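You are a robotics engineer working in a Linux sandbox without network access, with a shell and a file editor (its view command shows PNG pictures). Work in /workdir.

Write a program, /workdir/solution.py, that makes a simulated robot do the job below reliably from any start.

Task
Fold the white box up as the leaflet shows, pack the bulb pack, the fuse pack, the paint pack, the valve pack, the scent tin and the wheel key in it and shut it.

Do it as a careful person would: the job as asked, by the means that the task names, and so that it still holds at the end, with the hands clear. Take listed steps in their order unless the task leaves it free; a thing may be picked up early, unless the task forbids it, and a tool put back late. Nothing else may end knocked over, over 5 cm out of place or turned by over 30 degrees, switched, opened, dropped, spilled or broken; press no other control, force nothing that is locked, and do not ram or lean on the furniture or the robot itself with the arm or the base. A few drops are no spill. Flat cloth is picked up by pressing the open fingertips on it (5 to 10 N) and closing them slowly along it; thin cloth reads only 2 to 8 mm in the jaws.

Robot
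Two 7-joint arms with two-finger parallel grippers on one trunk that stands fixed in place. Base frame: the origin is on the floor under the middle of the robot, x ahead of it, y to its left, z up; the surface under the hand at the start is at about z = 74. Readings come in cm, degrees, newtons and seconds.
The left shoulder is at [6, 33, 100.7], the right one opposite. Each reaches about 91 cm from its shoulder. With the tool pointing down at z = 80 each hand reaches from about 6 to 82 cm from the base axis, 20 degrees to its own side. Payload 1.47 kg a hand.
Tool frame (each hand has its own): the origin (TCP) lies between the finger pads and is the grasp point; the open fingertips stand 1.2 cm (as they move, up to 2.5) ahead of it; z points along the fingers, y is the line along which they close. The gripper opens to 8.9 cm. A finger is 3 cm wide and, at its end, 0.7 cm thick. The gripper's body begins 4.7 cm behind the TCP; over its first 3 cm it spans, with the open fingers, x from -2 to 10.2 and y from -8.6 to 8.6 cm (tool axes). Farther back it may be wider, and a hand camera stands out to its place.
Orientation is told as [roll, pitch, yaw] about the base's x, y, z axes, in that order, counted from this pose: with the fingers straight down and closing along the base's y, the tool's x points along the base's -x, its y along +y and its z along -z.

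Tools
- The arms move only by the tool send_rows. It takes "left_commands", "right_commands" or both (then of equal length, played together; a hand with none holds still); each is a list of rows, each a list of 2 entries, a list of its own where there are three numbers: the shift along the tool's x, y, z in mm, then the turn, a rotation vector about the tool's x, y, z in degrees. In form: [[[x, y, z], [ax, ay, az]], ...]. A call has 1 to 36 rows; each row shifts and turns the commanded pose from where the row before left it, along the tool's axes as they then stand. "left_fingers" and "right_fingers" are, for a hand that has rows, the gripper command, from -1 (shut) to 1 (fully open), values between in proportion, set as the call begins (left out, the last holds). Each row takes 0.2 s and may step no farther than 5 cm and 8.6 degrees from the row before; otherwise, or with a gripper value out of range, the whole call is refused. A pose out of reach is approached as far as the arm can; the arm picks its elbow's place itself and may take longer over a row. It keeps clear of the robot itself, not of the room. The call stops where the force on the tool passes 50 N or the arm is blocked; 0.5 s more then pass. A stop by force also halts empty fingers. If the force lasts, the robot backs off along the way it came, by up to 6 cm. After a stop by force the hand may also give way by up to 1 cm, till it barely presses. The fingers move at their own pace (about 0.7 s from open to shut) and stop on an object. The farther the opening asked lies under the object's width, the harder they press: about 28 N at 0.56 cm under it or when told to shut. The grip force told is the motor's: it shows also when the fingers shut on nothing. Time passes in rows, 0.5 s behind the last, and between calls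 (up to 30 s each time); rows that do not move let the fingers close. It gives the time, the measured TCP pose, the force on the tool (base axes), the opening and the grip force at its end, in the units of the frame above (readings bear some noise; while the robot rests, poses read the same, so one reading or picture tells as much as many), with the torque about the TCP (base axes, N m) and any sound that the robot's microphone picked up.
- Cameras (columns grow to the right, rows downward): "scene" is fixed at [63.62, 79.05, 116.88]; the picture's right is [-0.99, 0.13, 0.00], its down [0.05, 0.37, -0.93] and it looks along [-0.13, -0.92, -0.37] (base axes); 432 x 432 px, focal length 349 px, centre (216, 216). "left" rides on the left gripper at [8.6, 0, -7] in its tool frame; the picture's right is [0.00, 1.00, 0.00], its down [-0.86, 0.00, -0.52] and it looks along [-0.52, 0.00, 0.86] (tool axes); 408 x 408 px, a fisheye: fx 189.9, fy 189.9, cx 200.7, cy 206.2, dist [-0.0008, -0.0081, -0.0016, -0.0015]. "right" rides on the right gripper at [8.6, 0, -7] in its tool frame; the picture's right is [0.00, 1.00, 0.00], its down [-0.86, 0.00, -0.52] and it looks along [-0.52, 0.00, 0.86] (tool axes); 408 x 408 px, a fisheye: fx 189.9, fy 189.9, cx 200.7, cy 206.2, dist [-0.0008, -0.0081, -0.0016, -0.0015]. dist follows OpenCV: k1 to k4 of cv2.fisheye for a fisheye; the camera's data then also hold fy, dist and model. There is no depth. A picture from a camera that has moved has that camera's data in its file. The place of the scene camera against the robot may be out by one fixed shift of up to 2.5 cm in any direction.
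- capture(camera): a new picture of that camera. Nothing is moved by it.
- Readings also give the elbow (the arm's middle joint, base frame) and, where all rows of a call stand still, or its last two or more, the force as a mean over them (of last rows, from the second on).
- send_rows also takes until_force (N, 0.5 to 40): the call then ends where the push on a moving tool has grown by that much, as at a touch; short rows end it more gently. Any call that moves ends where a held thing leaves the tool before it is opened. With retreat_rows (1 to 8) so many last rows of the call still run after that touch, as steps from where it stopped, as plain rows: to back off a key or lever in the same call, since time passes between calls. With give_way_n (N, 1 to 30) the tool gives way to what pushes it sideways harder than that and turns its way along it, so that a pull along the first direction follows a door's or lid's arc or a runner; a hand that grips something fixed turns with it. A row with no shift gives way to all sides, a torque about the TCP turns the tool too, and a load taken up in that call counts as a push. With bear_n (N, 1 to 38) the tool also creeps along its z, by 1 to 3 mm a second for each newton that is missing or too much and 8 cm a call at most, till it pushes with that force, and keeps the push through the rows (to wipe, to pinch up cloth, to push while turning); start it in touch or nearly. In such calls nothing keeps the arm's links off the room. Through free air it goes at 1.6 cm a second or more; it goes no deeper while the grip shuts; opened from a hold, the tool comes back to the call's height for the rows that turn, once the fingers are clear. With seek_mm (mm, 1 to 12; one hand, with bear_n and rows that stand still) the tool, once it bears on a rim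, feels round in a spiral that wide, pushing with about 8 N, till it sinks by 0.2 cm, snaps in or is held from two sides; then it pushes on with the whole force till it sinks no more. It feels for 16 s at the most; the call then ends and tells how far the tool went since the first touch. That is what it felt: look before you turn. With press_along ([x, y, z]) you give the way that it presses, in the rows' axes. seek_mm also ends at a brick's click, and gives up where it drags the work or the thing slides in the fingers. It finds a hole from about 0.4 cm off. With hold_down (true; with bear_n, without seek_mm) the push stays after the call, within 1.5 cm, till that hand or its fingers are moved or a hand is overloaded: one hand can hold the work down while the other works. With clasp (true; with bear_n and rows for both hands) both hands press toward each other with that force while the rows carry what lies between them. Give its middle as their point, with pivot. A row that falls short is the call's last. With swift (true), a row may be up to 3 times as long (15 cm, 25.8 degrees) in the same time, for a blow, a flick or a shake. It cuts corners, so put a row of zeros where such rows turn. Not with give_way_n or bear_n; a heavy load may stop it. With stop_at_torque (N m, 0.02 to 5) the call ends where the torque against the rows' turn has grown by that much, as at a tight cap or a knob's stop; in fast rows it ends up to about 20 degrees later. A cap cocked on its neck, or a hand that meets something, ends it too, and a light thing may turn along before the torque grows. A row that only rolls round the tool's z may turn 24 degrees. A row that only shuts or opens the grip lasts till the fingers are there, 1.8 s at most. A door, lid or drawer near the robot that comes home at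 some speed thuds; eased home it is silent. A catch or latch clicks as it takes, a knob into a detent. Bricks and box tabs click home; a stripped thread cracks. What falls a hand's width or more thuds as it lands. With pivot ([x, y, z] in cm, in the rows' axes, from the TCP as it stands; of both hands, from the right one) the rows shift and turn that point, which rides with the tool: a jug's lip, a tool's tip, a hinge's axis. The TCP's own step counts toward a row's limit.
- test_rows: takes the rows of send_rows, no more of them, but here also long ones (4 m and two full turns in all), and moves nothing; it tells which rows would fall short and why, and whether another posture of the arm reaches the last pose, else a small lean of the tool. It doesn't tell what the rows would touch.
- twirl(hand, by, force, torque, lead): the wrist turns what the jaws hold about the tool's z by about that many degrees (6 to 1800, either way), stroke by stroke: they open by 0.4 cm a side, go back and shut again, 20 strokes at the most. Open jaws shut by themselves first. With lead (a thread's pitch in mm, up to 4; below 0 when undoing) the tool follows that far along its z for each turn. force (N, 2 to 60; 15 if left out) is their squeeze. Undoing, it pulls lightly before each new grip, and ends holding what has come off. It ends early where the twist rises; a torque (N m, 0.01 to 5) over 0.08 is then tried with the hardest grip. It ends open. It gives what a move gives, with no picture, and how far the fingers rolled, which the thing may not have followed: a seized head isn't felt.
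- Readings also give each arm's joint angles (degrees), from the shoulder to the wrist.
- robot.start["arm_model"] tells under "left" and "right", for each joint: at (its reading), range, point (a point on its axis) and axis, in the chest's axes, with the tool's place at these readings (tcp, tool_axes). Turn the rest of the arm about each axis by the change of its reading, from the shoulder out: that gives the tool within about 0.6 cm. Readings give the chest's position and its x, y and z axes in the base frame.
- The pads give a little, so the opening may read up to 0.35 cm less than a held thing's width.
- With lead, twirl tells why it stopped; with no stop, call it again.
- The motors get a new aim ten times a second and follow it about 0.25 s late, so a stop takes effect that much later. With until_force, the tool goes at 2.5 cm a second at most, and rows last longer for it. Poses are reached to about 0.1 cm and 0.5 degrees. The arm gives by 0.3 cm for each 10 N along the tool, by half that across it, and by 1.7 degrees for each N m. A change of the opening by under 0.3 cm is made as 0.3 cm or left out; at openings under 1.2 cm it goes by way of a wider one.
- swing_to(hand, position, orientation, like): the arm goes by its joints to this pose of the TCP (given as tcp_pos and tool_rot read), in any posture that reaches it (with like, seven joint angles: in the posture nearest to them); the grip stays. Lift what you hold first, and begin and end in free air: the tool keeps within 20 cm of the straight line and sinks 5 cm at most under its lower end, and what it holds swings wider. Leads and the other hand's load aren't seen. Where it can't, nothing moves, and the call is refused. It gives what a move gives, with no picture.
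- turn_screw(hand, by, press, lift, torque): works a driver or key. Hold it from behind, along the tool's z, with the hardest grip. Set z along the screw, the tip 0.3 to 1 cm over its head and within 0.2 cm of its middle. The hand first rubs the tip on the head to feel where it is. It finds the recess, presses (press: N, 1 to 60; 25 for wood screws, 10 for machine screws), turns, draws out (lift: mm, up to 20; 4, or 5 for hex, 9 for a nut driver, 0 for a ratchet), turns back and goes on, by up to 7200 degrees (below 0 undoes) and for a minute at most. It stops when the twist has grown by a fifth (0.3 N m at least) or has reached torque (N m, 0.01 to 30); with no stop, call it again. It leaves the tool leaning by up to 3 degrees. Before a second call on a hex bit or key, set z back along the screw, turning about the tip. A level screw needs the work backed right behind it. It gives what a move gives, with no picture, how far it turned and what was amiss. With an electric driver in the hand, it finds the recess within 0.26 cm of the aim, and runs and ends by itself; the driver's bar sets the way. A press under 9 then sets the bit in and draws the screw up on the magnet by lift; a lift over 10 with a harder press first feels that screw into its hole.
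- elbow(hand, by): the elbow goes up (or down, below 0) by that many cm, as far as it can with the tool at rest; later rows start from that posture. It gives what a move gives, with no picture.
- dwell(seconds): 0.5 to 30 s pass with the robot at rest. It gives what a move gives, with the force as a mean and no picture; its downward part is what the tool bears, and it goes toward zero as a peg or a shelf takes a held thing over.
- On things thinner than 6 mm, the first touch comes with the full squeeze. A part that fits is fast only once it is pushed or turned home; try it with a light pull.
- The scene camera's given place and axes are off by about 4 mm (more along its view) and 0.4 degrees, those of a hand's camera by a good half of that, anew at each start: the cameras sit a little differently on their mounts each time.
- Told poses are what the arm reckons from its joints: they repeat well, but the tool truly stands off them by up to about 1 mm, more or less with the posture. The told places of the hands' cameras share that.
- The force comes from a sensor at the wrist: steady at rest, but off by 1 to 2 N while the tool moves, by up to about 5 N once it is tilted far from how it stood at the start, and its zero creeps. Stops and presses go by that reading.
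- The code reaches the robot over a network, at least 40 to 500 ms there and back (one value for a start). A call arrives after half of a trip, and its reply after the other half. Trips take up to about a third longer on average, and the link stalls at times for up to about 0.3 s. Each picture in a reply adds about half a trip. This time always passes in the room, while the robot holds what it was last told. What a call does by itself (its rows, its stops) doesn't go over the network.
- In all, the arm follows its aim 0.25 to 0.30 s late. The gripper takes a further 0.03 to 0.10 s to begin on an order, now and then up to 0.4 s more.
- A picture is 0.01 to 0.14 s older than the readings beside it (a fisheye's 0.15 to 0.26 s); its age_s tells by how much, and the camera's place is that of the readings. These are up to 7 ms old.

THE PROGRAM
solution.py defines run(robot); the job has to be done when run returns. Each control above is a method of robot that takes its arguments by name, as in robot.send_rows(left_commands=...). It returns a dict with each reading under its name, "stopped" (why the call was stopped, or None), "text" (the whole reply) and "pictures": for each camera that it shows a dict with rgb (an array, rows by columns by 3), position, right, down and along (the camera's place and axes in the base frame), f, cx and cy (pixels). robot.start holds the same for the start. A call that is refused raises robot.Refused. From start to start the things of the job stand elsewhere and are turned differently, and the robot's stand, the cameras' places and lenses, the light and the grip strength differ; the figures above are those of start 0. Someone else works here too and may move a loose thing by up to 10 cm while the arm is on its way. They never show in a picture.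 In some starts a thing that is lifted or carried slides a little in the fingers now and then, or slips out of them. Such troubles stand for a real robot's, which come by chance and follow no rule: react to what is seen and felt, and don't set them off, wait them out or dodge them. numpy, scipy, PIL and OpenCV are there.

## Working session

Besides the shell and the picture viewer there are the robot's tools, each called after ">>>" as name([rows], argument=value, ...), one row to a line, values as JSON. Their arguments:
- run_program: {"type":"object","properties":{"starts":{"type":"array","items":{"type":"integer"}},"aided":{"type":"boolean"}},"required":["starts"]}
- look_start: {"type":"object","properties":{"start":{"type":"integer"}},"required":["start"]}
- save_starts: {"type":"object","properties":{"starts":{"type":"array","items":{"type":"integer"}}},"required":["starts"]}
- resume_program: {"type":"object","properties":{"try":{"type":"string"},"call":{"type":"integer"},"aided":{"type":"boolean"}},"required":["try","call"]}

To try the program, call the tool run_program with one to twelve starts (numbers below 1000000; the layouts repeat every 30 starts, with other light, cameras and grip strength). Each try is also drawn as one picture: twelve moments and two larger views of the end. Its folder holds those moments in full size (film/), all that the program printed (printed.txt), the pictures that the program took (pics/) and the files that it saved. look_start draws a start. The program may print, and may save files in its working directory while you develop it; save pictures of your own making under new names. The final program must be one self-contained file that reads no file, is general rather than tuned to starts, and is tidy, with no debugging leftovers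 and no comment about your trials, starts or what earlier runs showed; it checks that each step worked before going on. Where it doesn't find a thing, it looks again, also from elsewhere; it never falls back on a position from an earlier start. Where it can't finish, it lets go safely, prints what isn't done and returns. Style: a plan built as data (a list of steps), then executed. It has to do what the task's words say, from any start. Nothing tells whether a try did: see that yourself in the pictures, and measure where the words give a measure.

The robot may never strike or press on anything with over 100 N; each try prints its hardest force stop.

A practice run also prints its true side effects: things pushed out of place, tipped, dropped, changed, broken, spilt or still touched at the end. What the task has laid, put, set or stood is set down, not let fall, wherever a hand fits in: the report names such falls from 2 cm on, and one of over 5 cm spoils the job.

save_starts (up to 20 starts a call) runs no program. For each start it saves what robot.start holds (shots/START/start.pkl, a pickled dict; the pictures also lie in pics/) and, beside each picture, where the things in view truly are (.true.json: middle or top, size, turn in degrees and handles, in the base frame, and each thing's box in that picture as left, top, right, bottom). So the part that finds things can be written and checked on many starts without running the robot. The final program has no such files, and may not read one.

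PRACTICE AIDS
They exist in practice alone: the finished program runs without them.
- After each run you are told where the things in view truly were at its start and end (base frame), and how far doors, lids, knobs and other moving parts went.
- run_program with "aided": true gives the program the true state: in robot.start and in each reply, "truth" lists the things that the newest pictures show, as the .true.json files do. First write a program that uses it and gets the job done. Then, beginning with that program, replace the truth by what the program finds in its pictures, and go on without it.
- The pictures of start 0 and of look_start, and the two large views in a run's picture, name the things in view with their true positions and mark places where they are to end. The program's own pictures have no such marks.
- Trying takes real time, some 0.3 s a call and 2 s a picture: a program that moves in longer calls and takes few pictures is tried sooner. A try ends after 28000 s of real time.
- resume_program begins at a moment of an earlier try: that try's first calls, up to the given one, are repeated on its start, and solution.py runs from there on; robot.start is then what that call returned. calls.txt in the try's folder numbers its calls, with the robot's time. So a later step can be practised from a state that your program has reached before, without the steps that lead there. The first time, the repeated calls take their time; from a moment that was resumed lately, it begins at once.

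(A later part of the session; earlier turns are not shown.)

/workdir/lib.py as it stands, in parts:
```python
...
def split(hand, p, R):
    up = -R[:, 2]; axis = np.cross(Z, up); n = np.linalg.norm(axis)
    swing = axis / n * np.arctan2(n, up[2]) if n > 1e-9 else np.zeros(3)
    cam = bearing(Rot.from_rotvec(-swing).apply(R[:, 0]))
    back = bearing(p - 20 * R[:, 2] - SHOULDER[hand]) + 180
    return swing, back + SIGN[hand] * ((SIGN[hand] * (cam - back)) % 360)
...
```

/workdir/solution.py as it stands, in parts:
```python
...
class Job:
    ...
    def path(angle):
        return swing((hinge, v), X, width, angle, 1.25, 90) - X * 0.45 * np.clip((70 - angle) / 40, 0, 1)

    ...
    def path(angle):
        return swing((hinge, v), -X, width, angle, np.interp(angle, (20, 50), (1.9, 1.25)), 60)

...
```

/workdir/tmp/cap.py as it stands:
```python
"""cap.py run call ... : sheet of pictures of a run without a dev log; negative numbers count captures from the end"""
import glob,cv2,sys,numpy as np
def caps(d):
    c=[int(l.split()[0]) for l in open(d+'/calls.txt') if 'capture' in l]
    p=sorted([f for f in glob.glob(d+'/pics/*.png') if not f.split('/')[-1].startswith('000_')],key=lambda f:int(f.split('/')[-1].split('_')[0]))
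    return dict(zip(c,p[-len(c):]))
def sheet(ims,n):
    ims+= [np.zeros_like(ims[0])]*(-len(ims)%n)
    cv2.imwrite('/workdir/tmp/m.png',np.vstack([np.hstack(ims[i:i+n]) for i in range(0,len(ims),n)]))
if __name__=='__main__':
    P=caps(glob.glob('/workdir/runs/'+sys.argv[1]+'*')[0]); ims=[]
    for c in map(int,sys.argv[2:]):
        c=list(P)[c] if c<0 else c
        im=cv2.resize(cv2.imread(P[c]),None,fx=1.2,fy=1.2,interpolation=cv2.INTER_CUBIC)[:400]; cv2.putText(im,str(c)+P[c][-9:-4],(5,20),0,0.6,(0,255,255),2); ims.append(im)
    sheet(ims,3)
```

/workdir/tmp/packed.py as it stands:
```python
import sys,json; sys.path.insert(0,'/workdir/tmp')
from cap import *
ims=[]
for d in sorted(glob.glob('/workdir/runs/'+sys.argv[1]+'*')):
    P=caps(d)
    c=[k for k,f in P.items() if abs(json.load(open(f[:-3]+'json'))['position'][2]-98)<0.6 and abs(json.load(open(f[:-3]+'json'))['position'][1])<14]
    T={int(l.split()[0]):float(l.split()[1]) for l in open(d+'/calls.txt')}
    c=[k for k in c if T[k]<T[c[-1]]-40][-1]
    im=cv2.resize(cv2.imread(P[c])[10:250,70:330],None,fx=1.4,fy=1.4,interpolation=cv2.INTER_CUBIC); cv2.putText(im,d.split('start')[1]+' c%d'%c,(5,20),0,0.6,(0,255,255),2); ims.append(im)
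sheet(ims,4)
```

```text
truly, at the end (base frame, cm): white box inside top [57.5, -9.1, 74.3], turned 0.0 degrees; white box wall top middle [57.6, -17.1, 79.0], turned to 88.8 degrees (shut 90.0, open 0.0); white box front wall middle [57.6, -17.5, 76.6], turned to 89.4 degrees (shut 90.0, open 0.0); white box inner wall middle [57.6, -16.7, 76.6], turned to 90.4 degrees (shut 90.0, open 0.0); white box left side middle [47.4, -9.3, 76.6], turned to 89.6 degrees (shut 90.0, open 0.0); white box left lid wing middle [47.8, -8.8, 76.8], turned to 89.2 degrees (shut 90.0, open 0.0); white box lid flap middle [57.6, -16.3, 76.4], turned to 85.0 degrees (shut 90.0, open 0.0); white box lid middle [57.5, -8.6, 78.6], turned to 94.7 degrees (shut 90.0, open 0.0); white box back wall middle [57.5, -1.0, 76.6], turned to 87.5 degrees (shut 90.0, open 0.0); white box right lid wing middle [67.2, -8.8, 76.8], turned to 92.5 degrees (shut 90.0, open 0.0); white box right side middle [67.7, -9.3, 76.6], turned to 89.6 degrees (shut 90.0, open 0.0)
truly, parts that move: white box left lid wing turns from 90 (shut) to 0 (open) degrees: 0 at the start, 0 to 150 on the way, 89.2 at the end; white box left front ear turns from 90 (shut) to 0 (open) degrees: -0 at the start, -8.5 to 139.1 on the way, 89.6 at the end; white box left back ear turns from 90 (shut) to 0 (open) degrees: 0 at the start, -8.5 to 147.6 on the way, 89.5 at the end; white box lid turns from 90 (shut) to 0 (open) degrees: 0 at the start, -1.4 to 94.7 on the way, 94.7 at the end; white box lid flap turns from 90 (shut) to 0 (open) degrees: 0 at the start, 0 to 102.2 on the way, 85 at the end; white box inner wall turns from 90 (shut) to 0 (open) degrees: -0 at the start, -0 to 108.9 on the way, 90.4 at the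 end; white box wall top turns from 90 (shut) to 0 (open) degrees: -0 at the start, -0 to 98 on the way, 88.8 at the end; white box front wall turns from 90 (shut) to 0 (open) degrees: -0 at the start, -0 to 90.6 on the way, 89.4 at the end
While trying to pack the valve pack: a thing slipped out of the fingers.
The box is folded, packed and shut.

start 182: the program ran to its end; ended at 1178 s after 537 calls; force stops 0; side effects: none; picture: runs/099_start182/film.png
truly, at the start (base frame, cm): white box middle [60.8, 14.4, 74.1], turned 160.0 degrees; bulb pack middle [76.1, -24.8, 75.7], turned -33.0 degrees; white box inside top [60.7, 14.2, 74.3], turned 160.0 degrees; fuse pack middle [48.9, -29.3, 75.0], turned 179.0 degrees; paint pack middle [62.6, -38.9, 75.3], turned -169.0 degrees; valve pack middle [80.5, 35.5, 75.1], turned -160.0 degrees; scent tin middle [48.5, 38.4, 75.3], turned 30.0 degrees; wheel key middle [50.8, 46.3, 75.8], turned 175.0 degrees; white box lid flap middle [50.6, -14.1, 74.1], turned to 0.0 degrees (shut 90.0, open 0.0); white box lid middle [53.8, -5.1, 74.1], turned to 0.0 degrees (shut 90.0, open 0.0); white box right lid wing middle [42.8, -1.5, 74.1], turned to 0.0 degrees (shut 90.0, open 0.0); white box left lid wing middle [64.6, -9.2, 74.1], turned to 0.0 degrees (shut 90.0, open 0.0); white box back wall middle [57.2, 4.4, 74.1], turned to -0.0 degrees (shut 90.0, open 0.0); white box right back ear middle [45.4, 8.7, 74.1], turned to 0.0 degrees (shut 90.0, open 0.0); white box right side middle [48.9, 18.6, 74.1], turned to 0.0 degrees (shut 90.0, open 0.0); white box left back ear middle [69.0, 0.2, 74.1], turned to 0.0 degrees (shut 90.0, open 0.0)
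truly, at the end (base frame, cm): white box inside top [52.7, 9.0, 74.3], turned -180.0 degrees; white box wall top middle [52.7, 17.0, 79.0], turned to 88.5 degrees (shut 90.0, open 0.0); white box front wall middle [52.7, 17.4, 76.6], turned to 89.4 degrees (shut 90.0, open 0.0); white box inner wall middle [52.7, 16.6, 76.6], turned to 90.6 degrees (shut 90.0, open 0.0); white box lid flap middle [52.7, 16.2, 76.3], turned to 84.7 degrees (shut 90.0, open 0.0); white box lid middle [52.7, 8.5, 78.6], turned to 94.9 degrees (shut 90.0, open 0.0); white box right side middle [42.6, 9.2, 76.6], turned to 89.6 degrees (shut 90.0, open 0.0); white box left lid wing middle [62.4, 8.7, 76.8], turned to 89.5 degrees (shut 90.0, open 0.0); white box left side middle [62.9, 9.2, 76.6], turned to 89.6 degrees (shut 90.0, open 0.0); white box back wall middle [52.7, 0.9, 76.6], turned to 87.5 degrees (shut 90.0, open 0.0)
truly, parts that move: white box lid flap turns from 90 (shut) to 0 (open) degrees: 0 at the start, 0 to 103.9 on the way, 84.7 at the end; white box lid turns from 90 (shut) to 0 (open) degrees: 0 at the start, -1.4 to 94.9 on the way, 94.9 at the end; white box right lid wing turns from 90 (shut) to 0 (open) degrees: 0 at the start, 0 to 149.9 on the way, 89.2 at the end; white box left lid wing turns from 90 (shut) to 0 (open) degrees: 0 at the start, 0 to 150.6 on the way, 89.5 at the end; white box back wall turns from 90 (shut) to 0 (open) degrees: -0 at the start, -1.6 to 90.5 on the way, 87.5 at the end; white box right back ear turns from 90 (shut) to 0 (open) degrees: 0 at the start, -7.3 to 149.1 on the way, 90.8 at the end; white box right side turns from 90 (shut) to 0 (open) degrees: 0 at the start, 0 to 138 on the way, 89.6 at the end; white box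 left back ear turns from 90 (shut) to 0 (open) degrees: 0 at the start, -10.7 to 144.3 on the way, 90.7 at the end
The box is folded, packed and shut.
```

```bash
cd /workdir && python tmp/packed.py 099 && python - <<'E'
import sys; sys.path.insert(0,'tmp')
from cap import *
top=cv2.imread('tmp/m.png'); ims=[]
for d in sorted(glob.glob('runs/099*')):
    im=cv2.resize(cv2.imread(list(caps(d).values())[-2])[0:260,50:350],(top.shape[1]//6,210)); cv2.putText(im,d.split('start')[1],(5,20),0,0.6,(0,255,255),2); ims.append(im)
low=np.vstack([np.hstack(ims[:6]),np.hstack(ims[6:])]); low=cv2.resize(low,(top.shape[1],low.shape[0]))
cv2.imwrite('tmp/m.png',np.vstack([top,low]))
E
cat runs/099_*/printed.txt | sort | uniq -c; md5sum solution.py tmp/final_099.py runs/099_start182/solution.py
grep -nE "open\(|pickle|truth|DEV|TODO|start [0-9]|trial|imwrite|sleep" solution.py; grep -n "print(" solution.py
python - <<'E'
import ast,re
s=open('/workdir/solution.py').read(); t=ast.parse(s)
names=[n.name for n in ast.walk(t) if isinstance(n,(ast.FunctionDef,ast.ClassDef))]+[x.id for n in t.body if isinstance(n,ast.Assign) for x in ast.walk(n.targets[0]) if isinstance(x,ast.Name)]
print('unused:',[n for n in names if len(re.findall(r'\b'+n+r'\b',s))<2], 'longest line',max(map(len,s.split('\n'))))
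E
```

```text
     12 The box is folded, packed and shut.
      2 While trying to make room for the folding: a thing slipped out of the fingers.
      1 While trying to make room for the folding: the fingers met something at the scent tin.
      1 While trying to pack the bulb pack: the fingers met something at the bulb pack.
      1 While trying to pack the valve pack: a thing slipped out of the fingers.
dea35938c3d147f2bc6cef17fbb50241  solution.py
dea35938c3d147f2bc6cef17fbb50241  tmp/final_099.py
dea35938c3d147f2bc6cef17fbb50241  runs/099_start182/solution.py
334:    def trial(change):
340:        rots, shifts = trial(change).frames()
350:        matches = [edge_matches(shot, trial(change), reach) for shot in shots]
352:    box = trial(change)
361:        trial, total = box.moved(folds=dict(zip(names, angles))), 0.0
363:            index, _, uv, normal = outline_in(shot, trial)
381:        trial, shape = box.moved(dturn=angle), np.zeros((2 * pad + 1, 2 * pad + 1), np.uint8)
382:        for corners in trial.corners():
1741:        print(f'While trying to {step.what}: {trouble}.')
1767:    print(f'Not done: {undone}.' if undone else 'The box is folded, packed and shut.')
unused: [] longest line 120
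```

View /workdir/tmp/m.png

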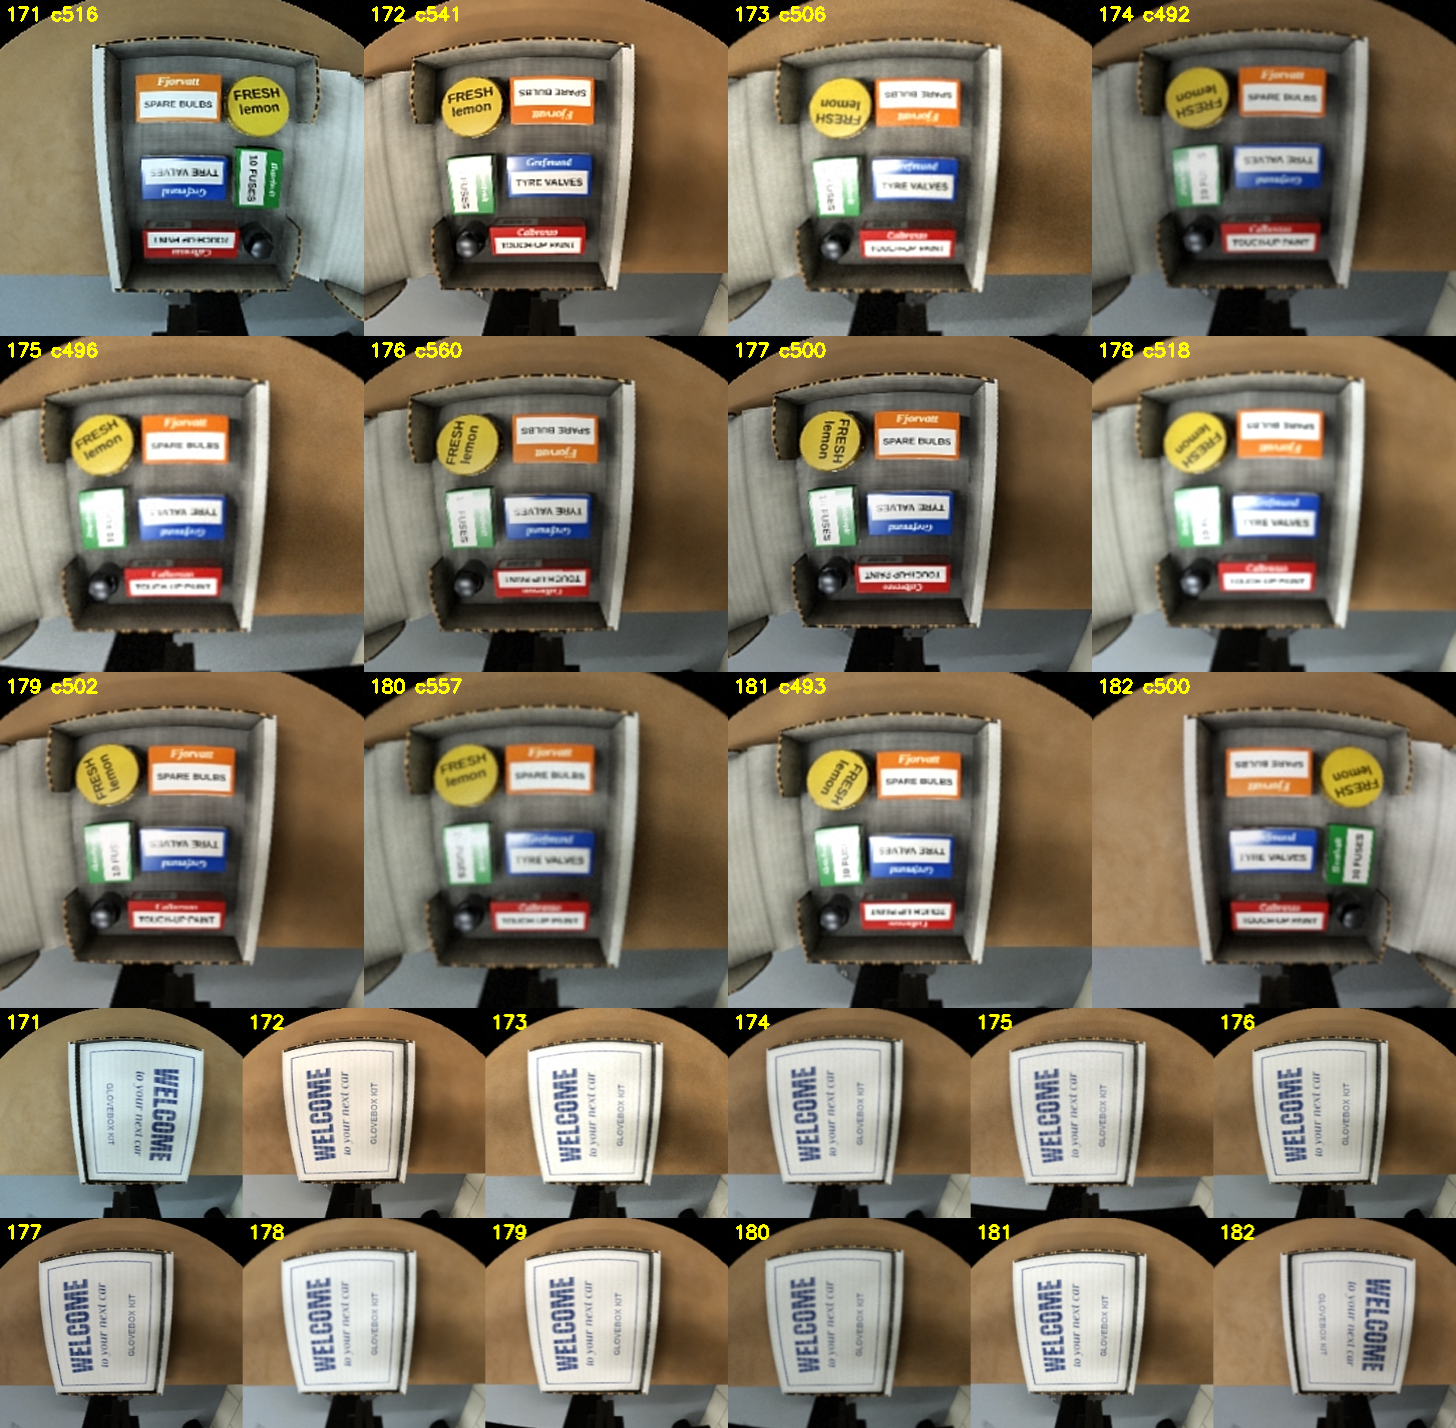

